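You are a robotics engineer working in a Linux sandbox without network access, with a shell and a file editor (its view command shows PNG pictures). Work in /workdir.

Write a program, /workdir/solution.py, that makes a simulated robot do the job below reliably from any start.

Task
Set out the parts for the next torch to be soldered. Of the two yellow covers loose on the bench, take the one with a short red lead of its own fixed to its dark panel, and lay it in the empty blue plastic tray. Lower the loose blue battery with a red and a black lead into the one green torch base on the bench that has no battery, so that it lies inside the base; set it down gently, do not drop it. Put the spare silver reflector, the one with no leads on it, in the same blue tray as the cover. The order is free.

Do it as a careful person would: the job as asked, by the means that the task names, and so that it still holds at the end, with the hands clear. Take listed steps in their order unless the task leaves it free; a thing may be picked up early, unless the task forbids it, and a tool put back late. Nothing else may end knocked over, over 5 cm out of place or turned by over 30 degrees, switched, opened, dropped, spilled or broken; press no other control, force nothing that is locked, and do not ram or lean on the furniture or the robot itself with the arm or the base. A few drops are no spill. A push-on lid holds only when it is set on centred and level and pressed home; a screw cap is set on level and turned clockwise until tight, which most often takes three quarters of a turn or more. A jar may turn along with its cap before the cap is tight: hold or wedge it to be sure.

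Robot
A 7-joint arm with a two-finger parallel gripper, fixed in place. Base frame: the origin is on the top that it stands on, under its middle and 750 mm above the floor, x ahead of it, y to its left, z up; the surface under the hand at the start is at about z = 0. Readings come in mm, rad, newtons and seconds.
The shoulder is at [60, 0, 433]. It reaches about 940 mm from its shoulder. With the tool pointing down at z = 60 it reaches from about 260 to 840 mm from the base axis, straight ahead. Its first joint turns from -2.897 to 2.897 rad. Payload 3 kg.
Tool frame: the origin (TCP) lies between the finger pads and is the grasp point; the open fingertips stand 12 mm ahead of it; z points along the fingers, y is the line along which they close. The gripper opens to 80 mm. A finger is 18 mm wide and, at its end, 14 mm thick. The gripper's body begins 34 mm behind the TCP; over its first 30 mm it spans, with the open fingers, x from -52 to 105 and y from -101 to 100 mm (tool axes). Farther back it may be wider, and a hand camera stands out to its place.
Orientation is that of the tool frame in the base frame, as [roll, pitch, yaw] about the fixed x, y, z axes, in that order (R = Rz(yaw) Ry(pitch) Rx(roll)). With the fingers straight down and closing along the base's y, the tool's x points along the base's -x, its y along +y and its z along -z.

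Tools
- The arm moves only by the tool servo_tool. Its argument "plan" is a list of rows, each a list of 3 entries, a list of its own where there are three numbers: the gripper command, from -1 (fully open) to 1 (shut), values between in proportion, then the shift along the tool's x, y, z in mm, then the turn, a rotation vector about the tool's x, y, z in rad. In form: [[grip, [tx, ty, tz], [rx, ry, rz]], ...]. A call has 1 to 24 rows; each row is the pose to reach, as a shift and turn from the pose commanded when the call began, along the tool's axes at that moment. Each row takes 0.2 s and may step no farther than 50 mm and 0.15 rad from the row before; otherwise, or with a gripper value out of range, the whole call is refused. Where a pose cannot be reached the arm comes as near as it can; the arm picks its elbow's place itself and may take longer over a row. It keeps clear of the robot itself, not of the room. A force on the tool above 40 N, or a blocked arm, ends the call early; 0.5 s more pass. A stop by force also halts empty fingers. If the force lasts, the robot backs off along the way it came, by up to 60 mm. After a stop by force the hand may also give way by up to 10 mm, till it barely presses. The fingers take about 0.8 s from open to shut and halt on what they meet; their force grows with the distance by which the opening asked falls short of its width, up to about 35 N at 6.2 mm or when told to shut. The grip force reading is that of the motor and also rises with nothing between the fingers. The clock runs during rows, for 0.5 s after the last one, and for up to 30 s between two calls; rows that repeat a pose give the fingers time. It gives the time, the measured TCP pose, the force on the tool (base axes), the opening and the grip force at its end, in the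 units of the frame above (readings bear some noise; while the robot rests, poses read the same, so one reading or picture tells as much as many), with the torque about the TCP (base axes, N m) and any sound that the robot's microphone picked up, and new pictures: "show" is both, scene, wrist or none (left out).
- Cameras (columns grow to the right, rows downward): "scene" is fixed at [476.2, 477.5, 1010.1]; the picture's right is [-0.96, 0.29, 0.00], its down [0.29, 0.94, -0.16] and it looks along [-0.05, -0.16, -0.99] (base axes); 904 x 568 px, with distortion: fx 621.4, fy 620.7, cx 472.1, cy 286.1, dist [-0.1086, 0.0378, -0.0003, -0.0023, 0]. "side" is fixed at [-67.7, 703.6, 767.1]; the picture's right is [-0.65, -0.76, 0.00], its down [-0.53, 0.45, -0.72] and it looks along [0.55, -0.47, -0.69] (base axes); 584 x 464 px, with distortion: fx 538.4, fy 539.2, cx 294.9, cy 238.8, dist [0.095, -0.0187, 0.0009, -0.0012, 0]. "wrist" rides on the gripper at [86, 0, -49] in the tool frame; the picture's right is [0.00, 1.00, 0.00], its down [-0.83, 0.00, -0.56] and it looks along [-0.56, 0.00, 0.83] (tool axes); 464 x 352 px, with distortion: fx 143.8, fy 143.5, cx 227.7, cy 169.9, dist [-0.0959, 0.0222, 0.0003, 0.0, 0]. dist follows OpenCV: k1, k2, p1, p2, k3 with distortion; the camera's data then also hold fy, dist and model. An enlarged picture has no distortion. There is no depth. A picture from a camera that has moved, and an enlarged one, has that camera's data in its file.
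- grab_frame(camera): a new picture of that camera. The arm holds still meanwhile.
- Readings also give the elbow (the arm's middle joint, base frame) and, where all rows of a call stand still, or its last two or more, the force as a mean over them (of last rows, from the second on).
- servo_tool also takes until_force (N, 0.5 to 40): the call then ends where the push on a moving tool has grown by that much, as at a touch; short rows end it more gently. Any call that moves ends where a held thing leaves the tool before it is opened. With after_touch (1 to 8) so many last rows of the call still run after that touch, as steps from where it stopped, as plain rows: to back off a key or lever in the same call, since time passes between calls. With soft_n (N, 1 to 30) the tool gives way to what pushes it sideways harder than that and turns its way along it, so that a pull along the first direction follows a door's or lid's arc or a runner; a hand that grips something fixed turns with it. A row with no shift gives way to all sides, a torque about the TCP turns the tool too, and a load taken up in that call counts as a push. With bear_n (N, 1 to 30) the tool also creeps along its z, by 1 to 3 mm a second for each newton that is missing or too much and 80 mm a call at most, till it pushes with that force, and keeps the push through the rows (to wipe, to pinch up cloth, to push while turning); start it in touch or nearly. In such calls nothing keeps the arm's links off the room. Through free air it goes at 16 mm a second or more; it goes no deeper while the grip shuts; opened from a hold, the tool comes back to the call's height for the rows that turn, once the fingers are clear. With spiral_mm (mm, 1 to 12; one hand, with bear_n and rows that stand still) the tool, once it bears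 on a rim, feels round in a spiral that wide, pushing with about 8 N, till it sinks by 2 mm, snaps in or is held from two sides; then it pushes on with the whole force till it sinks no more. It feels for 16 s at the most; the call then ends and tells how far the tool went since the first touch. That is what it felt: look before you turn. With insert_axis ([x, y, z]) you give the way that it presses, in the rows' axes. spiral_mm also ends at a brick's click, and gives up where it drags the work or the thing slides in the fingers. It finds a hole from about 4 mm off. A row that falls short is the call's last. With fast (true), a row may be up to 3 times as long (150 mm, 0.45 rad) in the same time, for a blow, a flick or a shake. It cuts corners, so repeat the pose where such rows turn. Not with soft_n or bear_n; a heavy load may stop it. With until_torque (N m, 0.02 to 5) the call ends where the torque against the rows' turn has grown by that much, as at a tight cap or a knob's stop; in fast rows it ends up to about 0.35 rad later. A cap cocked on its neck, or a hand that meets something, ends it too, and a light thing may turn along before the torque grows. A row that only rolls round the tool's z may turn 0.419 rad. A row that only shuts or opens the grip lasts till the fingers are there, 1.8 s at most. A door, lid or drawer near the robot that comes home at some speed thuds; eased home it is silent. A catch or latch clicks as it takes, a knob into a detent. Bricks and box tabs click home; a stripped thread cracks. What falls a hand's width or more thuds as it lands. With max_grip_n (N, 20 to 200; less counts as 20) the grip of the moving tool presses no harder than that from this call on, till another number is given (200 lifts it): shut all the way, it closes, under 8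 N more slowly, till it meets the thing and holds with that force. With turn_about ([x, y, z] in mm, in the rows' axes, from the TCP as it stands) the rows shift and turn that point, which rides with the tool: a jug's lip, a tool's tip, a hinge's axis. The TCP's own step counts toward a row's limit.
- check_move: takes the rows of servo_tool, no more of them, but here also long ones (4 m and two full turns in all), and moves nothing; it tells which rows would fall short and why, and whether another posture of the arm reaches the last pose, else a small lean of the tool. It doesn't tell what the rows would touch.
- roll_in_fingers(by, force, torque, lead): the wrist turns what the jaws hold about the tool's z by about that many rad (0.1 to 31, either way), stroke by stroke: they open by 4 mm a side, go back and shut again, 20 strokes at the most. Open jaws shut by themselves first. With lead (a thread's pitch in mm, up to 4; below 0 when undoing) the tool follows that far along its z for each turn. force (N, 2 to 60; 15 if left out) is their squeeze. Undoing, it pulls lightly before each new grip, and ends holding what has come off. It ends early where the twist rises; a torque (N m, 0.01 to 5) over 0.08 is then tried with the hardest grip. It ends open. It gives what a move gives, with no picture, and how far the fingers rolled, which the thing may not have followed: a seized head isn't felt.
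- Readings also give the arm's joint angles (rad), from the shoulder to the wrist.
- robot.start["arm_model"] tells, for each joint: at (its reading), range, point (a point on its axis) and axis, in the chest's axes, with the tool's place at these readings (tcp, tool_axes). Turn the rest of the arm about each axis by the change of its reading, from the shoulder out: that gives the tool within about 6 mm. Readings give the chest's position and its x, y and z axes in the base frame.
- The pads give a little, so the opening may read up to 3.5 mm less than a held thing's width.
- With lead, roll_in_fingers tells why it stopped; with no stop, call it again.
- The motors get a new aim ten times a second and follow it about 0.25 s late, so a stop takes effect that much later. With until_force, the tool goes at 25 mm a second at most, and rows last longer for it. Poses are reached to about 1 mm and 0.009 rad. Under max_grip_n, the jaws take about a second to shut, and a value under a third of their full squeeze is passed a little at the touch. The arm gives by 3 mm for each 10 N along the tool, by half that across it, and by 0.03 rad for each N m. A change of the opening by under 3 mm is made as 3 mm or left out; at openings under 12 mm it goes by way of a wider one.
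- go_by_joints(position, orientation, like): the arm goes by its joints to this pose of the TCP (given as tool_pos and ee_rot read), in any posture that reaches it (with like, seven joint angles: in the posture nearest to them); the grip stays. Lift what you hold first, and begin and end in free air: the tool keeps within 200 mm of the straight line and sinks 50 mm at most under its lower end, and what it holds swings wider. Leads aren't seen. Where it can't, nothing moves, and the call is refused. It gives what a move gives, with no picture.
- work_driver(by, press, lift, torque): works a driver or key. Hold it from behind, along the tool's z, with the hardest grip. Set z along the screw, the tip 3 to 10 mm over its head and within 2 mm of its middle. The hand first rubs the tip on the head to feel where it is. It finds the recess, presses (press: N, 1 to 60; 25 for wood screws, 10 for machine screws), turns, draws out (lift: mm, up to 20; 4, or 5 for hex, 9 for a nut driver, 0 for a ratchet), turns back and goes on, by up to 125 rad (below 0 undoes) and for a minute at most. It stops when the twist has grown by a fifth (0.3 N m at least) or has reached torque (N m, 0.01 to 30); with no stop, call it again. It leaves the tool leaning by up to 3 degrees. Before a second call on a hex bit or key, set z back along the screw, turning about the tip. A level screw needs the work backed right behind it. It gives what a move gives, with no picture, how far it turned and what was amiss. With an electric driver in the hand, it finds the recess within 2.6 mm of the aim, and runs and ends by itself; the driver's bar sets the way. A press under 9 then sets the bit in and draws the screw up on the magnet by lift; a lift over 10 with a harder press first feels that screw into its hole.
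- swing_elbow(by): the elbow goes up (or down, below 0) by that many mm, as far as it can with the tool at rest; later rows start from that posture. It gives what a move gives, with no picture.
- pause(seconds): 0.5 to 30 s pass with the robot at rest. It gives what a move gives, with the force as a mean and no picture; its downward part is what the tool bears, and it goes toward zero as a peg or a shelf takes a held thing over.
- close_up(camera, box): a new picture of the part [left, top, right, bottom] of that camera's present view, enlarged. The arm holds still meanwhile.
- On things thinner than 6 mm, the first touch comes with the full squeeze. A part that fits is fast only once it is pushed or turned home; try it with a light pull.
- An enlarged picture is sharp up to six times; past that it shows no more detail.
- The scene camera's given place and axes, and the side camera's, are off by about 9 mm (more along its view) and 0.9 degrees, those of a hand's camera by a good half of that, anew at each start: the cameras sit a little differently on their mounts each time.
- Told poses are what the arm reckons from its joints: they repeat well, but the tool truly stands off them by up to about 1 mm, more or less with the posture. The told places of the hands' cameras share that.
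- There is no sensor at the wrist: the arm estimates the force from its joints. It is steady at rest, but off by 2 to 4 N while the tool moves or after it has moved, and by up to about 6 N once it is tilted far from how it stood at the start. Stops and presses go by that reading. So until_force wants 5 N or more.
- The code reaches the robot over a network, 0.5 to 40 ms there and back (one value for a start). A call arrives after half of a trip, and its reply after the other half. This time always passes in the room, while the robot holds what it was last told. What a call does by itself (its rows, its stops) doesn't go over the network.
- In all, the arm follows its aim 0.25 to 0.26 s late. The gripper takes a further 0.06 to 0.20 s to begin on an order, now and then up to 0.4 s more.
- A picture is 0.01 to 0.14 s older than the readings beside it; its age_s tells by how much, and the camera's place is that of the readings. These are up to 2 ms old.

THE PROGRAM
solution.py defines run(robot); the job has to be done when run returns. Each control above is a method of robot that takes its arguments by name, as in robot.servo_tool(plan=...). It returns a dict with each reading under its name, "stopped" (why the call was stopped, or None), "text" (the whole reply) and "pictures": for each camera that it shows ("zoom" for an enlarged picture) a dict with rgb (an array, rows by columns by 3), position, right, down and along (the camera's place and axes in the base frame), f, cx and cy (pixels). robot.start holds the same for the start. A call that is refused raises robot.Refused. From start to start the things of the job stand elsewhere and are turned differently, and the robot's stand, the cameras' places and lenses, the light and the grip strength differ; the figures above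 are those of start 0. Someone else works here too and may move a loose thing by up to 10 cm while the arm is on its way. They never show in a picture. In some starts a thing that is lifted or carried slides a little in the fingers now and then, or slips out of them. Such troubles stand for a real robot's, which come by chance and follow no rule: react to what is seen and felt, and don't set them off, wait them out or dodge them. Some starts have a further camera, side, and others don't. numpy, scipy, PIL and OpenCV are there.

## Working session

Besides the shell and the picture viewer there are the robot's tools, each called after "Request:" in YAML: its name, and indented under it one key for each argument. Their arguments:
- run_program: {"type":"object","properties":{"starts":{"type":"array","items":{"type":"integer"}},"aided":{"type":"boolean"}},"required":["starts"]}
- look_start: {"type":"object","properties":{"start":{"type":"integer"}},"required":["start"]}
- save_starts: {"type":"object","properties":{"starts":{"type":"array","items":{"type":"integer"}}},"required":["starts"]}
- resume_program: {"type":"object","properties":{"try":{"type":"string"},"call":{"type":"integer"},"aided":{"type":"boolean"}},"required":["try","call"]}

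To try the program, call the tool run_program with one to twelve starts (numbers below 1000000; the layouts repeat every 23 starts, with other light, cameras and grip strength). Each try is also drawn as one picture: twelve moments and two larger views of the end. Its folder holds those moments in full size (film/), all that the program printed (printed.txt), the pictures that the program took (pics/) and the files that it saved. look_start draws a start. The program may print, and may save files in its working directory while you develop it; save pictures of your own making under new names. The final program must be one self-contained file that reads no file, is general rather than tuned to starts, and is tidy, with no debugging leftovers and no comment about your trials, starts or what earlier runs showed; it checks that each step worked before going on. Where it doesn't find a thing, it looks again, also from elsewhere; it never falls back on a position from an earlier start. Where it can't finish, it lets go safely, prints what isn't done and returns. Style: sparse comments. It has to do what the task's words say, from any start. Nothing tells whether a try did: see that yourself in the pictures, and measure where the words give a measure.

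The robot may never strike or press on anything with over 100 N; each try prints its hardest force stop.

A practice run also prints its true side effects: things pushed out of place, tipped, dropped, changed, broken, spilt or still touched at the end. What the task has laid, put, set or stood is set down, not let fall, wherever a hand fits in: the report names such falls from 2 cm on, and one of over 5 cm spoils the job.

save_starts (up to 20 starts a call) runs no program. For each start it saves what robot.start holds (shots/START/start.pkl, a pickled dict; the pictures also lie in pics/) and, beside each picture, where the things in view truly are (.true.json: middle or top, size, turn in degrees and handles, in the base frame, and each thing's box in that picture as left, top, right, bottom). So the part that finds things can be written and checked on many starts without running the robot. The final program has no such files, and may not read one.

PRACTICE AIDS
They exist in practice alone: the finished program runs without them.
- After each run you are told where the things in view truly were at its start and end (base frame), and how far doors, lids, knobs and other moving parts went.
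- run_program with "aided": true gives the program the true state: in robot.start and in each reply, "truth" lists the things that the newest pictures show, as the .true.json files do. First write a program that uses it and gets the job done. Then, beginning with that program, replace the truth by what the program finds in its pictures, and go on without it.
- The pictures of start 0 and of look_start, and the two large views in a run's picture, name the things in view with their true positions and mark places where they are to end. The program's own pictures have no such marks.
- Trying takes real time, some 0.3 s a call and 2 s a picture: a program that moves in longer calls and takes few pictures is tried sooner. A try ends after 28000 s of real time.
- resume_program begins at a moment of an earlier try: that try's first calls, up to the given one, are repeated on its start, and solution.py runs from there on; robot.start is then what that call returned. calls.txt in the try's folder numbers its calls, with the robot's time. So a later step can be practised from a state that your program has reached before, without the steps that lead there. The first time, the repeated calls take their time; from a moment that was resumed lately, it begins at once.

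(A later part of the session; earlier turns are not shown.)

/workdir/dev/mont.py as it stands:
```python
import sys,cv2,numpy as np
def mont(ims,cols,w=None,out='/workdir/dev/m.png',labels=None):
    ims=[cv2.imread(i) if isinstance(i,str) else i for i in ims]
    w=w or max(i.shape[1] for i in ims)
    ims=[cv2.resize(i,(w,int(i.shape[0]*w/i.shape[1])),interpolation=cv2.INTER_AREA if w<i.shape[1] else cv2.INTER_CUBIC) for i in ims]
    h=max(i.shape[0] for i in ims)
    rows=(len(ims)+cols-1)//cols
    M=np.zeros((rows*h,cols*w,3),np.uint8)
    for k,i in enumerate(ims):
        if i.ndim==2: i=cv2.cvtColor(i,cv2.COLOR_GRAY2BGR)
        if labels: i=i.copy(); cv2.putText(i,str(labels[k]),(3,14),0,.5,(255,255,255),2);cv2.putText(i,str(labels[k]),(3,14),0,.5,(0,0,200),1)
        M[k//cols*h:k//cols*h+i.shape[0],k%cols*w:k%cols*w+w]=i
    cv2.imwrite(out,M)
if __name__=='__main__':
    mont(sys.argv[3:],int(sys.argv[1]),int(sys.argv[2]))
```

View /workdir/dev/m.png

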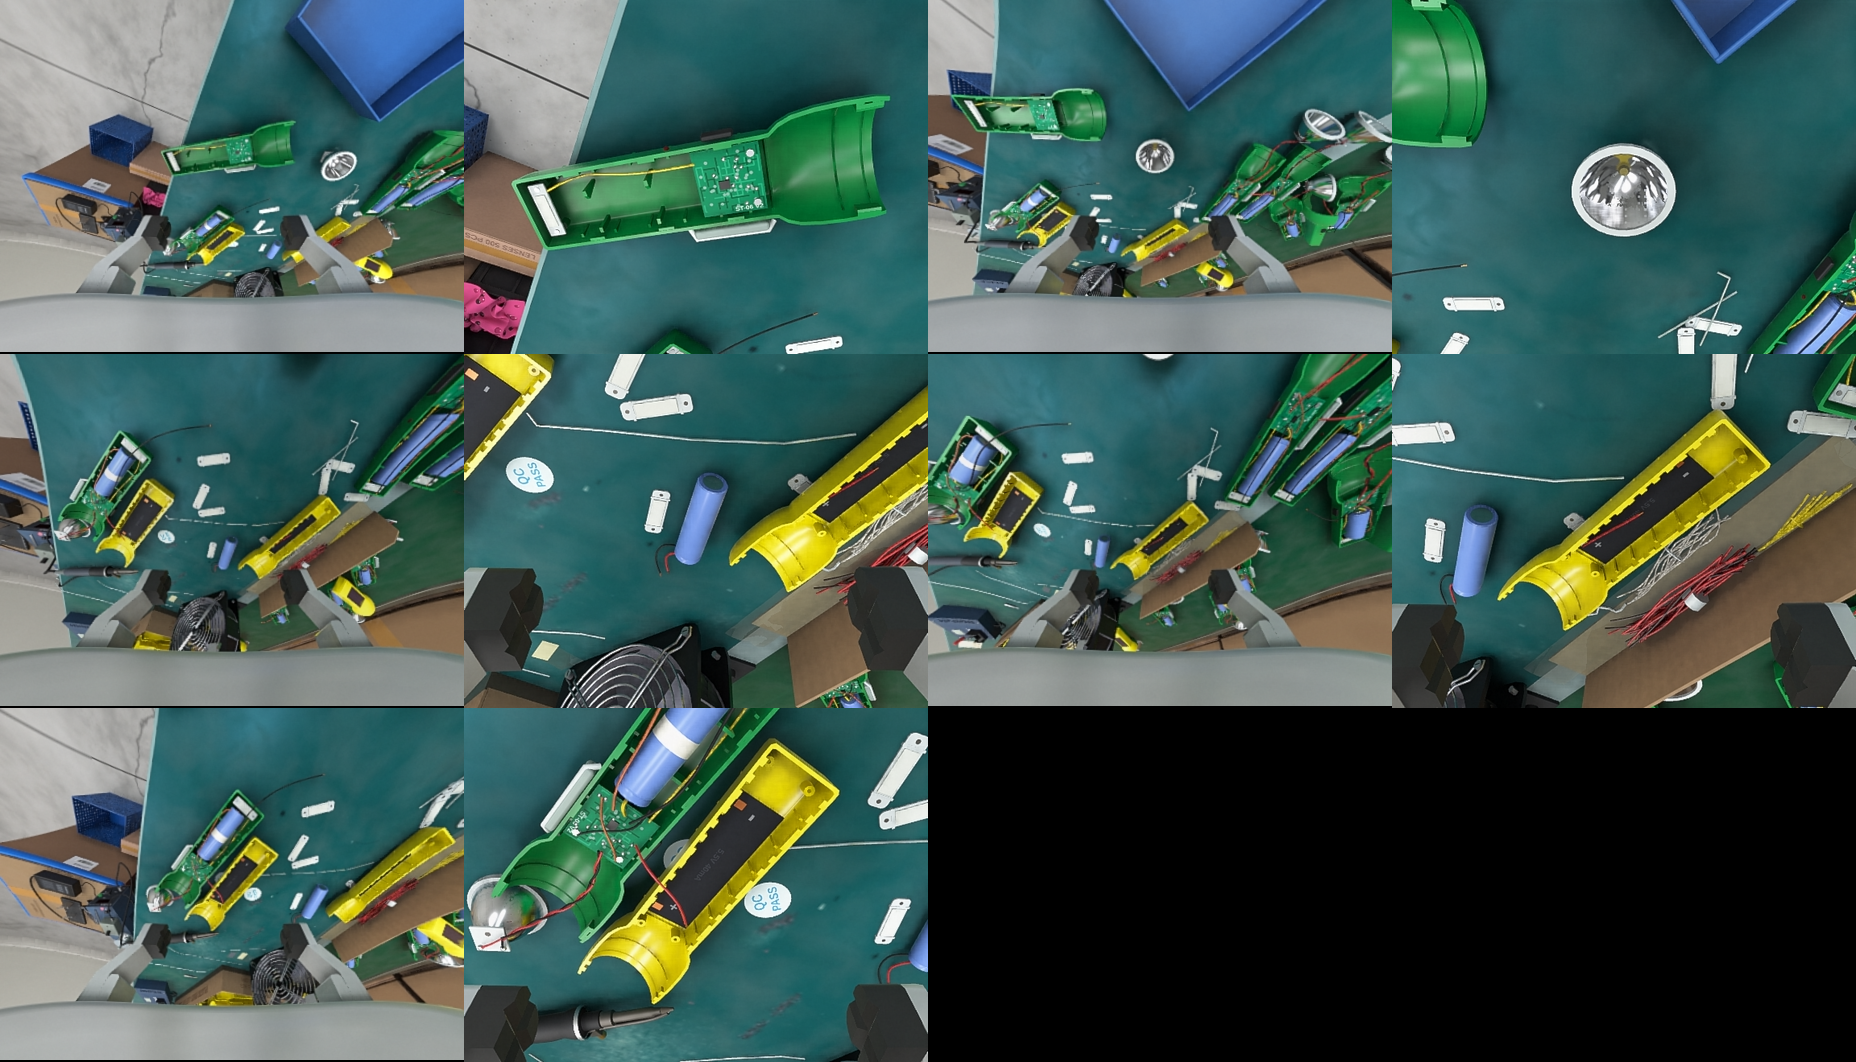

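View /workdir/runs/003_start0/film.png

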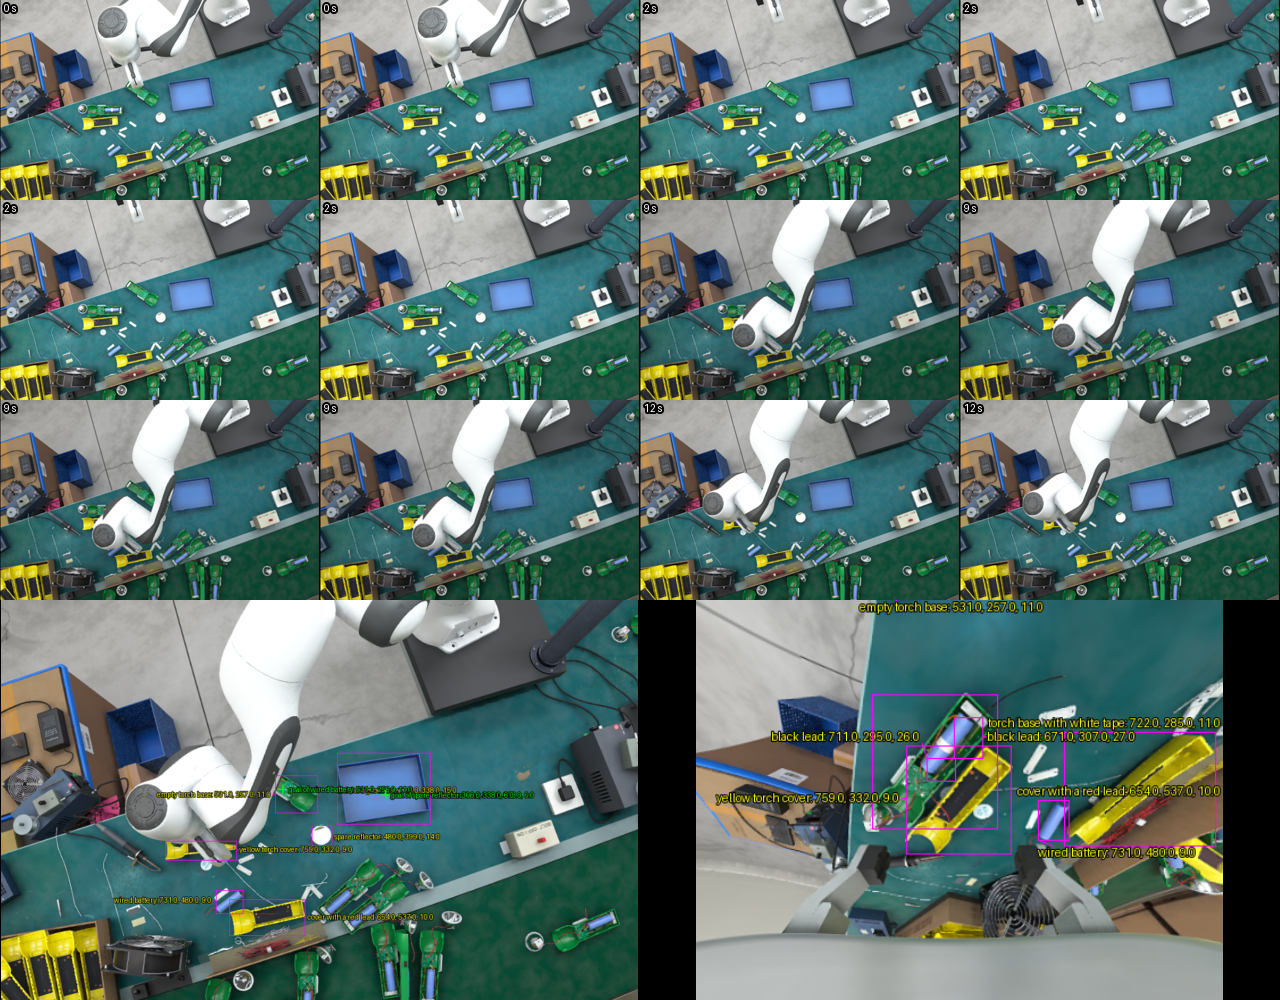

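```bash
cd /workdir; python3 - <<'E'
import json,pickle,glob,os,numpy as np
for s in range(40):
    d=pickle.load(open(f'shots/{s}/start.pkl','rb'))
    th={}
    for f in glob.glob(f'shots/{s}/pics/*.true.json'):
        for t in json.load(open(f))['things']: th[t['name']]=t
    sh=np.array(d['chest position'])+d['arm_model']['point'][1]
    f=lambda n: '%d/%d'%(np.hypot(*(np.array(th[n]['centre'])-sh)[:2]),np.linalg.norm(np.array(th[n]['centre'])-sh))
    print(s,d['chest position'],d['arm_model']['point'][0],np.round(d['chest axes'][0],2),[f(n) for n in ['cover with a red lead','wired battery','empty torch base','spare reflector','finished goods tray']],d['joint angles'],d['ee_rot'])
E
```

```text
0 [0.2, -0.1, 433.0] [60.0, 0.0, 0.0] [1. 0. 0.] ['800/905', '824/927', '536/682', '579/714', '418/591'] [0.435, 0.021, 0.007, 2.344, 0.0, 0.775, 0.438] [-3.141, 0.0, -3.14]
1 [0.0, -0.1, 433.0] [60.0, 0.0, 0.0] [1. 0. 0.] ['800/905', '825/927', '525/673', '610/740', '375/562'] [0.443, 0.164, 0.012, 2.381, -0.003, 0.599, 0.459] [-3.141, 0.0, -3.142]
2 [-0.1, 0.1, 432.9] [60.0, 0.0, 0.0] [1. 0. 0.] ['838/939', '866/964', '656/780', '593/726', '494/647'] [1.009, 0.077, 0.0, 2.489, 0.0, 0.576, 1.011] [-3.142, 0.0, 3.14]
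3 [0.0, 0.1, 433.1] [60.0, 0.0, 0.0] [1. 0. 0.] ['768/876', '796/902', '545/690', '461/623', '338/538'] [1.194, 0.002, 0.021, 2.522, 0.002, 0.618, 1.215] [3.14, 0.0, 3.141]
4 [0.0, 0.1, 432.9] [60.0, 0.0, 0.0] [1. 0. 0.] ['835/936', '855/954', '596/730', '489/643', '384/567'] [0.745, 0.035, 0.01, 2.306, 0.0, 0.801, 0.756] [3.141, 0.0, 3.141]
5 [0.0, -0.0, 433.2] [60.0, 0.0, 0.0] [1. 0. 0.] ['820/922', '859/958', '637/764', '543/686', '338/538'] [-0.168, 0.154, 0.113, 2.398, -0.031, 0.59, -0.03] [-3.141, 0.0, 3.142]
6 [-0.0, 0.1, 432.8] [60.0, 0.0, 0.0] [1. 0. 0.] ['800/905', '824/927', '550/693', '417/591', '341/539'] [1.065, -0.117, 0.066, 2.592, 0.014, 0.667, 1.121] [-3.142, 0.0, 3.141]
7 [0.1, -0.0, 433.0] [60.0, 0.0, 0.0] [1. 0. 0.] ['768/876', '796/902', '564/704', '473/632', '369/558'] [1.501, 0.079, 0.007, 2.33, -0.002, 0.733, 1.508] [-3.141, 0.0, -3.141]
8 [-0.1, -0.0, 433.1] [60.0, 0.0, 0.0] [1. 0. 0.] ['807/911', '839/940', '598/732', '538/682', '365/555'] [0.569, 0.065, 0.009, 2.346, 0.0, 0.731, 0.578] [3.142, 0.0, -3.141]
9 [-0.1, -0.2, 433.1] [60.0, 0.0, 0.0] [ 1. -0.  0.] ['823/925', '864/962', '579/716', '594/727', '287/507'] [-0.859, -0.159, -0.024, 2.756, -0.007, 0.545, -0.874] [3.142, 0.0, 3.14]
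10 [-0.1, -0.2, 432.9] [60.0, 0.0, 0.0] [1. 0. 0.] ['768/877', '797/902', '552/695', '487/642', '373/560'] [0.176, -0.098, 0.049, 2.63, 0.009, 0.609, 0.218] [-3.141, 0.0, 3.142]
11 [-0.1, 0.0, 433.2] [60.0, 0.0, 0.0] [1. 0. 0.] ['800/905', '825/927', '564/705', '439/607', '316/524'] [0.262, -0.208, 0.042, 2.592, 0.012, 0.757, 0.293] [-3.141, 0.0, -3.14]
12 [0.0, 0.2, 432.8] [60.0, 0.0, 0.0] [1. 0. 0.] ['834/935', '854/954', '567/707', '604/735', '406/582'] [1.361, 0.129, 0.021, 2.306, -0.003, 0.707, 1.386] [3.142, 0.0, 3.141]
13 [0.2, 0.0, 432.9] [60.0, 0.0, 0.0] [1. 0. 0.] ['800/905', '824/927', '584/721', '478/635', '336/536'] [0.012, -0.325, 0.024, 2.669, 0.01, 0.799, 0.028] [3.141, -0.002, -3.141]
14 [-0.1, -0.1, 433.0] [60.0, 0.0, 0.0] [1. 0. 0.] ['807/911', '839/940', '570/709', '583/718', '340/538'] [-0.014, -0.201, -0.002, 2.604, 0.0, 0.74, -0.016] [3.141, -0.002, -3.141]
15 [0.0, 0.0, 433.0] [60.0, 0.0, 0.0] [1. 0. 0.] ['835/936', '855/954', '589/725', '638/763', '443/609'] [1.014, -0.157, 0.639, 2.742, 0.183, 0.534, 1.487] [3.141, 0.0, -3.142]
16 [-0.0, -0.2, 432.8] [60.0, 0.0, 0.0] [1. 0. 0.] ['768/876', '797/902', '461/625', '546/688', '350/545'] [0.394, -0.133, -0.532, 2.628, -0.113, 0.628, -0.042] [3.142, 0.0, 3.141]
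17 [-0.1, 0.1, 432.9] [60.0, 0.0, 0.0] [1. 0. 0.] ['838/939', '866/964', '633/760', '504/656', '378/563'] [1.19, -0.042, 0.024, 2.473, 0.002, 0.71, 1.215] [3.141, 0.0, 3.142]
18 [-0.0, -0.0, 433.0] [60.0, 0.0, 0.0] [1. 0. 0.] ['800/905', '825/927', '583/719', '487/643', '351/545'] [0.248, 0.154, -0.003, 2.395, 0.0, 0.595, 0.243] [-3.141, 0.0, -3.141]
19 [-0.1, 0.2, 433.1] [60.0, 0.0, 0.0] [1. 0. 0.] ['835/936', '855/954', '619/749', '630/757', '504/655'] [0.761, -0.028, 0.014, 2.592, 0.0, 0.578, 0.775] [-3.142, 0.0, -3.141]
20 [-0.0, 0.0, 432.9] [60.0, 0.0, 0.0] [1. 0. 0.] ['800/905', '825/927', '571/710', '473/632', '356/549'] [1.171, -0.023, 0.014, 2.66, 0.0, 0.504, 1.185] [-3.142, 0.0, -3.14]
21 [-0.0, -0.0, 433.0] [60.0, 0.0, 0.0] [1. 0. 0.] ['756/866', '789/896', '529/676', '484/640', '310/520'] [0.405, 0.002, 0.003, 2.634, 0.0, 0.506, 0.41] [3.142, 0.0, 3.142]
22 [-0.1, -0.1, 433.0] [60.0, 0.0, 0.0] [1. 0. 0.] ['800/905', '825/927', '565/705', '449/614', '340/539'] [1.148, -0.005, 0.0, 2.532, 0.0, 0.614, 1.148] [3.142, 0.0, -3.141]
23 [0.1, -0.0, 432.9] [60.0, 0.0, 0.0] [1. 0. 0.] ['800/905', '824/927', '536/682', '579/714', '417/591'] [0.805, -0.002, 0.016, 2.59, 0.0, 0.55, 0.824] [3.14, 0.002, 3.138]
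24 [0.0, 0.1, 433.1] [60.0, 0.0, 0.0] [1. 0. 0.] ['800/905', '824/927', '525/673', '610/740', '375/562'] [1.302, -0.103, 0.058, 2.646, 0.01, 0.599, 1.351] [-3.141, 0.0, -3.141]
25 [0.0, 0.0, 433.0] [60.0, 0.0, 0.0] [1. 0. 0.] ['838/939', '866/964', '656/780', '593/726', '494/647'] [1.536, 0.122, -0.003, 2.313, 0.002, 0.705, 1.531] [3.14, 0.0, -3.14]
26 [-0.1, 0.1, 433.1] [60.0, 0.0, 0.0] [1. 0. 0.] ['768/876', '796/902', '545/690', '461/623', '339/538'] [1.169, 0.019, 0.014, 2.506, -0.002, 0.618, 1.183] [-3.14, 0.0, -3.14]
27 [-0.2, 0.1, 433.1] [60.0, 0.0, 0.0] [1. 0. 0.] ['835/936', '855/954', '596/731', '489/644', '384/567'] [0.082, -0.169, 0.052, 2.594, 0.014, 0.716, 0.124] [-3.141, 0.002, 3.142]
28 [0.1, -0.1, 433.0] [60.0, 0.0, 0.0] [1. 0. 0.] ['820/922', '859/958', '637/764', '543/686', '338/538'] [0.991, -0.061, 0.049, 2.541, 0.005, 0.66, 1.037] [3.141, 0.0, -3.141]
29 [-0.1, -0.1, 433.0] [60.0, 0.0, 0.0] [1. 0. 0.] ['800/905', '825/927', '550/693', '417/591', '342/540'] [1.211, -0.105, 0.04, 2.585, 0.007, 0.661, 1.244] [-3.141, 0.0, 3.142]
30 [0.0, 0.1, 433.2] [60.0, 0.0, 0.0] [1. 0. 0.] ['768/876', '796/902', '564/704', '473/632', '369/558'] [0.843, 0.04, 0.005, 2.541, 0.0, 0.559, 0.848] [3.142, 0.0, 3.141]
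31 [0.0, 0.2, 432.8] [60.0, 0.0, 0.0] [1. 0. 0.] ['807/911', '839/940', '598/731', '538/681', '365/555'] [0.461, 0.171, 0.014, 2.379, -0.003, 0.592, 0.478] [3.142, 0.0, -3.141]
32 [0.1, 0.1, 433.0] [60.0, 0.0, 0.0] [1. 0. 0.] ['823/925', '864/962', '579/716', '594/727', '288/507'] [-0.429, 0.187, 0.045, 2.386, -0.016, 0.567, -0.372] [-3.141, 0.0, -3.141]
33 [-0.1, 0.0, 432.8] [60.0, 0.0, 0.0] [1. 0. 0.] ['768/876', '797/902', '552/695', '487/642', '373/560'] [0.89, 0.019, 0.003, 2.505, 0.0, 0.62, 0.892] [-3.14, -0.002, -3.139]
34 [0.0, -0.1, 433.1] [60.0, 0.0, 0.0] [1. 0. 0.] ['800/905', '825/927', '564/704', '439/607', '316/524'] [0.45, 0.187, -0.007, 2.382, 0.002, 0.572, 0.442] [-3.142, 0.0, 3.141]
35 [0.1, 0.1, 432.9] [60.0, 0.0, 0.0] [1. 0. 0.] ['834/935', '854/954', '567/707', '604/735', '406/582'] [0.461, 0.147, 0.005, 2.375, -0.002, 0.62, 0.468] [-3.141, 0.0, -3.14]
36 [0.1, 0.2, 432.9] [60.0, 0.0, 0.0] [1. 0. 0.] ['800/905', '824/927', '584/720', '478/635', '336/536'] [0.03, -0.168, 0.04, 2.616, 0.01, 0.693, 0.061] [-3.141, 0.0, -3.142]
37 [-0.1, 0.0, 432.9] [60.0, 0.0, 0.0] [1. 0. 0.] ['807/911', '839/940', '570/709', '583/718', '340/538'] [1.171, 0.143, 0.003, 2.403, -0.002, 0.597, 1.176] [-3.141, 0.0, -3.141]
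38 [0.1, -0.2, 433.0] [60.0, 0.0, 0.0] [1. 0. 0.] ['835/936', '855/954', '589/725', '638/763', '443/609'] [1.204, -0.059, 0.056, 2.621, 0.007, 0.581, 1.257] [-3.14, 0.0, 3.14]
39 [-0.0, -0.0, 432.9] [60.0, 0.0, 0.0] [1. 0. 0.] ['768/876', '796/902', '461/625', '546/688', '349/544'] [0.098, -0.353, 0.051, 2.712, 0.024, 0.782, 0.127] [3.141, 0.0, 3.142]
```

```bash
cd /workdir; cat > dev/core0.py <<'E'
import numpy as np, cv2, pickle
from scipy.spatial.transform import Rotation as Rot
D=np.radians
def wrap(a): return (a+np.pi)%(2*np.pi)-np.pi
def unit(a): return np.array([np.cos(a),np.sin(a),0.])
def orient(head,tilt=0.,lean=0.):
    return Rot.from_euler('ZYX',[head,-tilt,np.pi+lean]).as_matrix()
CAM=np.array([86.,0,-49]); CAMZ=np.array([-.56,0,.8285])
class View:
    def __init__(s,c,fix=None):
        s.rgb=c.get('rgb'); s.pos=np.array(c['position'],float)
        s.ax=np.array([c['right'],c['down'],c['along']],float)
        s.K=np.array([[c['f'],0,c['cx']],[0,c.get('fy',c['f']),c['cy']],[0,0,1.]])
        s.dist=np.array(c.get('dist',np.zeros(5)),float)
        if fix is not None:
            s.pos=s.pos+s.ax.T@fix[:3]; s.ax=Rot.from_rotvec(fix[3:]).as_matrix()@s.ax
    def project(s,P):
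        d=(np.asarray(P,float)-s.pos)@s.ax.T
        z=np.maximum(d[...,2],1e-3); x,y=d[...,0]/z,d[...,1]/z
        k1,k2,p1,p2,k3=s.dist; r=x*x+y*y; g=1+r*(k1+r*(k2+r*k3))
        return np.stack([s.K[0,2]+s.K[0,0]*(x*g+2*p1*x*y+p2*(r+2*x*x)),s.K[1,2]+s.K[1,1]*(y*g+p1*(r+2*y*y)+2*p2*x*y)],-1)
    def rays(s,px):
        n=cv2.undistortPointsIter(np.asarray(px,float).reshape(-1,1,2),s.K,s.dist,None,None,(3,30,1e-6))[:,0]
        return np.c_[n,np.ones(len(n))]@s.ax
    def lift(s,px,z):
        r=s.rays(px); return s.pos+r*((z-s.pos[2])/r[:,2])[:,None]
    def ortho(s,c,yaw,size,res,z,img=None):
        u=(np.arange(int(size[0]/res))+.5)*res-size[0]/2; v=size[1]/2-(np.arange(int(size[1]/res))+.5)*res
        P=np.array([c[0],c[1],z])+u[None,:,None]*unit(yaw)+v[:,None,None]*unit(yaw+np.pi/2)
        m=s.project(P).astype(np.float32)
        return cv2.remap(s.rgb if img is None else img,m[...,0],m[...,1],cv2.INTER_LINEAR)
class Arm:
    def __init__(s,robot):
        s.r=robot; s.s=robot.start; s.grip=-1.; s.wv=robot.start['pictures']['wrist']
    def pose(s): return np.array(s.s['tool_pos']),Rot.from_euler('xyz',s.s['ee_rot']).as_matrix()
    def coords(s,p,R,near=None):
        h,t,l=Rot.from_matrix(R).as_euler('ZYX'); az=np.arctan2(p[1],p[0]-60)
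        rel=(h-az-D(45))%(2*np.pi)+D(45)
        return np.array([az,np.hypot(p[0]-60,p[1]),p[2],rel,-t,wrap(l-np.pi)])
    def uncoords(s,c): return np.array([60,0,c[2]])+c[1]*unit(c[0]),orient(c[0]+c[3],c[4],c[5])
    def rows(s,poses):
        p0,R0=s.pose()
        return [[s.grip,(R0.T@(p-p0)).tolist(),Rot.from_matrix(R0.T@R).as_rotvec().tolist()] for p,R in poses]
    def path(s,p,R,step=40,turn=.13):
        a,b=s.coords(*s.pose()),s.coords(np.array(p,float),R)
        n=1
        while True:
            P=[s.uncoords(a+(b-a)*k/n) for k in range(n+1)]
            if all(np.linalg.norm(u[0]-v[0])<step and Rot.from_matrix(u[1].T@v[1]).magnitude()<turn for u,v in zip(P,P[1:])): return P[1:]
            n+=1
    def move(s,p,R,step=40,**k):
        P=s.path(p,R,step)
        while P:
            s.s=s.r.servo_tool(plan=s.rows(P[:23]+P[:23][-1:]),**k)
            if s.s['stopped']: print('STOP',s.s['stopped']); break
            P=P[23:]
            if P: P=s.path(p,R,step)
        q,Q=s.pose(); print('move err',np.round(q-p,1),round(Rot.from_matrix(Q.T@R).magnitude(),4),'q',s.s['joint angles'],'F',s.s['ft_force'])
    def setgrip(s,w,**k):
        s.grip=float(np.clip(1-w/40,-1,1)); s.s=s.r.servo_tool(plan=[[s.grip,[0,0,0],[0,0,0]]]*2,**k)
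        print('grip',s.s['width'],s.s['finger_force'],s.s['ft_force'])
    def wrist_view(s):
        p,R=s.pose(); c=dict(s.wv); c['position']=p+R@CAM
        c['right']=R[:,1]; c['along']=R@CAMZ; c['down']=np.cross(c['along'],c['right']); return View(c)
    def zoom(s,cam,c,rad):
        v=s.wrist_view() if cam=='wrist' else View(s.r.start['pictures'][cam])
        H,W=v.rgb.shape[:2]
        u=v.project(c); d=(np.array(c)-v.pos)@v.ax[2]; h=max(v.K[0,0]*rad/d,H/12); w=h*W/H
        b=[max(u[0]-w,0),max(u[1]-h,0),min(u[0]+w,W),min(u[1]+h,H)]
        return s.r.close_up(camera=cam,box=[int(round(x)) for x in b])['pictures']['zoom']
    def look(s,c,head,tilt,dist,off=0.):
        R=orient(head,tilt); a=R@Rot.from_rotvec([0,off,0]).apply(CAMZ)
        s.move(np.array(c)-dist*a-R@CAM,R)
E
cat > dev/exp2.py <<'E'
def run(robot):
    A=Arm(robot); T={t['name']:t for t in robot.start['truth']}
    b=np.array(T['empty torch base']['centre']); by=D(T['empty torch base']['yaw'])
    c=np.array([580,380,0.]); az=np.arctan2(c[1],c[0]-60)
    for rel,tilt in ((180,0),(100,15),(270,20),(360,34),(360,0)):
        A.look(c,az+D(rel),D(tilt),260); A.zoom('wrist',c,130)
    for cam in ('scene','side'): A.zoom(cam,A.pose()[0]+[0,0,50],130)
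    for rel,tilt,d in ((360,34,200),(360,0,190),(270,0,190),(270,34,200),(180,0,190),(100,0,190)):
        A.look(b,az+D(rel),D(tilt),d); A.zoom('wrist',b,70)
        for s in (-50,50): A.zoom('wrist',b+s*unit(by),42)
        if rel in (270,180) and tilt==0: A.zoom('side',A.pose()[0]+[0,0,50],130)
    A.move([500,300,200],orient(az,D(40)))
    for tilt in (20,30,35,41,45,50):
        R=orient(az,D(tilt))
        r=robot.check_move(plan=A.rows([(np.array([60,0,16])+x*unit(az),R) for x in (760,800,815,825,830,835,840,845,850)]))
        print(tilt,r)
E
cat dev/core0.py dev/exp2.py > solution.py
```

```text
(no output)
```

Request:
run_program:
  starts: [1]
  aided: true

```text
start 1: the program ran to its end; ended at 42 s after 46 calls; force stops 0; side effects: none; picture: runs/004_start1/film.png
truly, at the start (base frame, mm): cover with a red lead middle [654.0, 537.0, 10.0], turned -5.0 degrees; finished goods tray middle [300.0, 289.0, 15.0], turned -163.0 degrees; wired battery middle [731.0, 480.0, 9.0], turned 19.0 degrees; empty torch base middle [519.0, 255.0, 11.0], turned -28.0 degrees; spare reflector middle [518.0, 404.0, 14.0], turned -178.0 degrees; battery clip middle [491.0, 278.0, 14.0], slid to -0.0 (shut 0.0, open 2.0); black lead middle [632.0, 322.0, 19.0], turned to -0.0 degrees (shut 0.0, open 360.0); black lead middle [601.0, 350.0, 9.0], turned to -0.0 degrees (shut 0.0, open 360.0); black lead middle [671.0, 307.0, 27.0], turned to -0.0 degrees (shut 0.0, open 360.0); led strip middle [616.0, 386.0, 1.0], turned -50.0 degrees; torch base with white tape middle [722.0, 285.0, 11.0], turned -17.0 degrees; led strip middle [667.0, 396.0, 1.0], turned 5.0 degrees; led strip middle [679.0, 420.0, 1.0], turned -47.0 degrees; yellow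 torch cover middle [759.0, 332.0, 9.0], turned -12.0 degrees; solder wire middle [697.0, 424.0, 1.0], turned to -0.0 degrees (shut 0.0, open 360.0); torch button middle [452.0, 516.0, 17.0], slid to -0.0 (shut 0.0, open 2.0)
truly, at the end (base frame, mm): cover with a red lead middle [654.0, 537.0, 10.0], turned -5.0 degrees; finished goods tray middle [300.0, 289.0, 15.0], turned -163.0 degrees; wired battery middle [731.0, 480.0, 9.0], turned 19.0 degrees; empty torch base middle [519.0, 255.0, 11.0], turned -28.0 degrees; spare reflector middle [518.0, 404.0, 14.0], turned -178.0 degrees; battery clip middle [491.0, 278.0, 14.0], slid to -0.0 (shut 0.0, open 2.0); torch button middle [542.0, 268.0, 17.0], slid to -0.0 (shut 0.0, open 2.0); reflector lug middle [597.0, 241.0, 25.0], slid to -0.0 (shut 0.0, open 2.0); black lead middle [601.0, 350.0, 9.0], turned to -0.0 degrees (shut 0.0, open 360.0); black lead middle [632.0, 322.0, 19.0], turned to -0.0 degrees (shut 0.0, open 360.0); black lead middle [671.0, 307.0, 27.0], turned to -0.0 degrees (shut 0.0, open 360.0); led strip middle [616.0, 386.0, 1.0], turned -50.0 degrees; led strip middle [667.0, 396.0, 1.0], turned 5.0 degrees; torch base with white tape middle [722.0, 285.0, 11.0], turned -17.0 degrees; led strip middle [679.0, 420.0, 1.0], turned -47.0 degrees; led strip middle [533.0, 520.0, 1.0], turned -65.0 degrees
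truly, parts that move: battery clip slides from 0 (shut) to 2 (open) mm: -0 at the start, -0 to -0 on the way, -0 at the end; black lead turns from 0 (shut) to 360 (open) degrees: -0 at the start, -0 to -0 on the way, -0 at the end; black lead turns from 0 (shut) to 360 (open) degrees: -0 at the start, -0 to -0 on the way, -0 at the end; black lead turns from 0 (shut) to 360 (open) degrees: -0 at the start, -0 to -0 on the way, -0 at the end; solder wire turns from 0 (shut) to 360 (open) degrees: -0 at the start, -0 to -0 on the way, -0 at the end; torch button slides from 0 (shut) to 2 (open) mm: -0 at the start, -0 to -0 on the way, -0 at the end; reflector lug slides from 0 (shut) to 2 (open) mm: -0 at the start, -0 to -0 on the way, -0 at the end; solder wire turns from 0 (shut) to 360 (open) degrees: -0 at the start, -0 to -0 on the way, -0 at the end
r posture reaches the last pose from here)', 'truth': [{'name': 'cover with a red lead', 'centre': [654.0, 537.0, 10.0], 'size': [166.0, 54.0, 26.0], 'yaw': -5.0, 'tilt': 175, 'foot_top_z': [-10.0, 30.0]}, {'name': 'finished goods tray', 'centre': [300.0, 289.0, 15.0], 'size': [140.0, 200.0, 30.0], 'yaw': -163.0, 'tilt': 0, 'foot_top_z': [0.0, 30.0]}, {'name': 'wired battery', 'centre': [731.0, 480.0, 9.0], 'size': [65.0, 18.0, 18.0], 'yaw': 19.0, 'tilt': 11, 'foot_top_z': [-2.0, 20.0]}, {'name': 'empty torch base', 'centre': [519.0, 255.0, 11.0], 'size': [166.0, 54.0, 29.0], 'yaw': -28.0, 'tilt': 4, 'foot_top_z': [-9.0, 31.0]}, {'name': 'spare reflector', 'centre': [518.0, 404.0, 14.0], 'size': [46.0, 46.0, 28.0], 'yaw': -178.0, 'tilt': 0, 'foot_top_z': [0.0, 28.0]}, {'name': 'battery clip', 'centre': [491.0, 278.0, 14.0], 'moves': 'slides', 'axis': [0.47, 0.88, 0.0], 'now': -0.0, 'shut_open': [0.0, 2.0]}, {'name': 'torch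 button', 'centre': [542.0, 268.0, 17.0], 'handles': [[543.0, 269.0, 18.0]], 'moves': 'slides', 'axis': [-0.47, -0.88, 0.0], 'now': -0.0, 'shut_open': [0.0, 2.0]}, {'name': 'reflector lug', 'centre': [597.0, 241.0, 25.0], 'moves': 'slides', 'axis': [0.47, 0.88, 0.0], 'now': -0.0, 'shut_open': [0.0, 2.0]}, {'name': 'black lead', 'centre': [601.0, 350.0, 9.0], 'moves': 'turns', 'axis': [0.77, 0.64, 0.0], 'pivot': [615.0, 333.0, 15.0], 'now': -0.0, 'shut_open': [0.0, 360.0]}, {'name': 'black lead', 'centre': [632.0, 322.0, 19.0], 'moves': 'turns', 'axis': [0.53, 0.85, 0.0], 'pivot': [650.0, 311.0, 24.0], 'now': -0.0, 'shut_open': [0.0, 360.0]}, {'name': 'black lead', 'centre': [671.0, 307.0, 27.0], 'moves': 'turns', 'axis': [0.16, 0.99, 0.0], 'pivot': [692.0, 304.0, 30.0], 'now': -0.0, 'shut_open': [0.0, 360.0]}, {'name': 'led strip', 'centre': [616.0, 386.0, 1.0], 'size': [38.0, 11.0, 2.0], 'yaw': -50.0, 'tilt': 0, 'foot_top_z': [0.0, 2.0]}, {'name': 'led strip', 'centre': [667.0, 396.0, 1.0], 'size': [38.0, 11.0, 2.0], 'yaw': 5.0, 'tilt': 0, 'foot_top_z': [0.0, 2.0]}, {'name': 'torch base with white tape', 'centre': [722.0, 285.0, 11.0], 'size': [166.0, 54.0, 30.0], 'yaw': -17.0, 'tilt': 4, 'foot_top_z': [-9.0, 31.0]}, {'name': 'torch button', 'centre': [452.0, 516.0, 17.0], 'handles': [[452.0, 515.0, 18.0]], 'moves': 'slides', 'axis': [-0.4, 0.92, 0.0], 'now': -0.0, 'shut_open': [0.0, 2.0]}, {'name': 'led strip', 'centre': [679.0, 420.0, 1.0], 'size': [38.0, 11.0, 2.0], 'yaw': -47.0, 'tilt': 0, 'foot_top_z': [0.0, 2.0]}], 'pictures': {}}
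```

```bash
cd /workdir; R=runs/004_start1; sed "s/'truth'.*//" $R/printed.txt | cut -c1-1100; ls $R/pics/*.png | xargs -n1 basename | tr '\n' ' '; python3 dev/mont.py 4 464 $(ls $R/pics/*zoom.png | head -16)
```

```text
move err [-1.   0.6 -0.3] 0.0049 q [0.497, 0.536, 0.129, 2.082, -0.134, 0.527, 0.096] F [0.8, 1.8, -1.3]
move err [ 0.7 -0.   0.3] 0.0031 q [0.572, 0.665, 0.037, 1.789, 0.339, 0.771, 1.11] F [1.3, -0.3, -1.2]
move err [ 0.1 -0.9 -0.2] 0.0058 q [0.478, 0.684, 0.243, 1.78, -0.702, 0.838, -1.023] F [0.3, 0.4, 0.9]
move err [-0.7  0.9 -0.3] 0.0054 q [0.288, 0.621, 0.222, 1.965, -2.257, 0.026, -1.087] F [-0.2, 1.0, 0.8]
move err [ 0.3 -0.1  0.5] 0.0056 q [0.045, 1.012, 0.752, 1.503, -0.792, 0.946, -2.735] F [0.3, 0.6, 1.0]
move err [-1.2  0.1  0.4] 0.0043 q [-0.532, 0.757, 0.796, 2.335, -2.616, 0.337, -1.203] F [1.0, 1.4, 0.6]
move err [ 0.9  0.1 -0. ] 0.002 q [-0.161, 0.714, 0.607, 2.136, -0.817, 0.538, -2.71] F [-0.2, 0.3, -0.4]
move err [1.  0.2 0.4] 0.0035 q [0.068, 0.585, 0.34, 2.234, -0.494, 0.393, -1.386] F [1.4, -0.2, -0.7]
move err [-0.6  0.1  0. ] 0.0085 q [0.721, 0.578, -0.01, 2.152, -0.969, 0.735, -0.644] F [1.4, 1.0, 0.0]
move err [-0.4 -0.5 -0.5] 0.0052 q [0.438, 0.508, 0.051, 2.339, -0.089, 0.295, -0.07] F [-0.2, 0.5, -0.3]
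move err [0.4 0.6 0.3] 0.0046 q [0.78, 0.543, -0.194, 2.278, 0.312, 0.342, 1.086] F [0.0, -0.6, -0.1]
move err [ 0.1  0.  -0.4] 0.0054 q [0.096, 0.417, 0.431, 2.222, -2.85, 0.164, -0.504] F [1.3, -0.4, 1.2]
20 {'stopped': None, 'text': 'would fall short: row 5, 6, 7, 8, 9 (row 5: joint 2 at its end (1 is at the shoulder); short by 3.0 mm and 0.0 rad; no clear posture reaches the last pose from here)', 'would fall short': 'row 5, 6, 7, 8, 9 (row 5: joint 2 at its end (1 is at the shoulder); short by 3.0 mm and 0.0 rad; no clear posture reaches the last pose from here)', 
30 {'stopped': None, 'text': 'would fall short: row 8, 9 (row 8: joint 2 at its end (1 is at the shoulder); short by 4.0 mm and 0.0 rad; no clear posture reaches the last pose from here)', 'would fall short': 'row 8, 9 (row 8: joint 2 at its end (1 is at the shoulder); short by 4.0 mm and 0.0 rad; no clear posture reaches the last pose from here)', 
35 {'stopped': None, 'text': 'would fall short: row 9 (row 9: joint 2 at its end (1 is at the shoulder); short by 5.0 mm and 0.0 rad; no clear posture reaches the last pose from here)', 'would fall short': 'row 9 (row 9: joint 2 at its end (1 is at the shoulder); short by 5.0 mm and 0.0 rad; no clear posture reaches the last pose from here)', 
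41 {'stopped': None, 'text': 'would fall short: row 9 (row 9: joint 2 at its end (1 is at the shoulder); short by 4.0 mm and 0.0 rad; no clear posture reaches the last pose from here)', 'would fall short': 'row 9 (row 9: joint 2 at its end (1 is at the shoulder); short by 4.0 mm and 0.0 rad; no clear posture reaches the last pose from here)', 
45 {'stopped': None, 'text': 'would fall short: row 9 (row 9: joint 2 at its end (1 is at the shoulder); short by 6.0 mm and 0.0 rad; no clear posture reaches the last pose from here)', 'would fall short': 'row 9 (row 9: joint 2 at its end (1 is at the shoulder); short by 6.0 mm and 0.0 rad; no clear posture reaches the last pose from here)', 
50 {'stopped': None, 'text': 'would fall short: row 8, 9 (row 8: joint 2 at its end (1 is at the shoulder); short by 6.0 mm and 0.0 rad; no clear posture reaches the last pose from here)', 'would fall short': 'row 8, 9 (row 8: joint 2 at its end (1 is at the shoulder); short by 6.0 mm and 0.0 rad; no clear posture reaches the last pose from here)', 
000_scene.png 000_side.png 000_wrist.png 002_zoom.png 004_zoom.png 007_zoom.png 009_zoom.png 012_zoom.png 013_zoom.png 014_zoom.png 016_zoom.png 017_zoom.png 018_zoom.png 020_zoom.png 021_zoom.png 022_zoom.png 025_zoom.png 026_zoom.png 027_zoom.png 028_zoom.png 030_zoom.png 031_zoom.png 032_zoom.png 035_zoom.png 036_zoom.png 037_zoom.png 038_zoom.png 040_zoom.png 041_zoom.png 042_zoom.png 
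```

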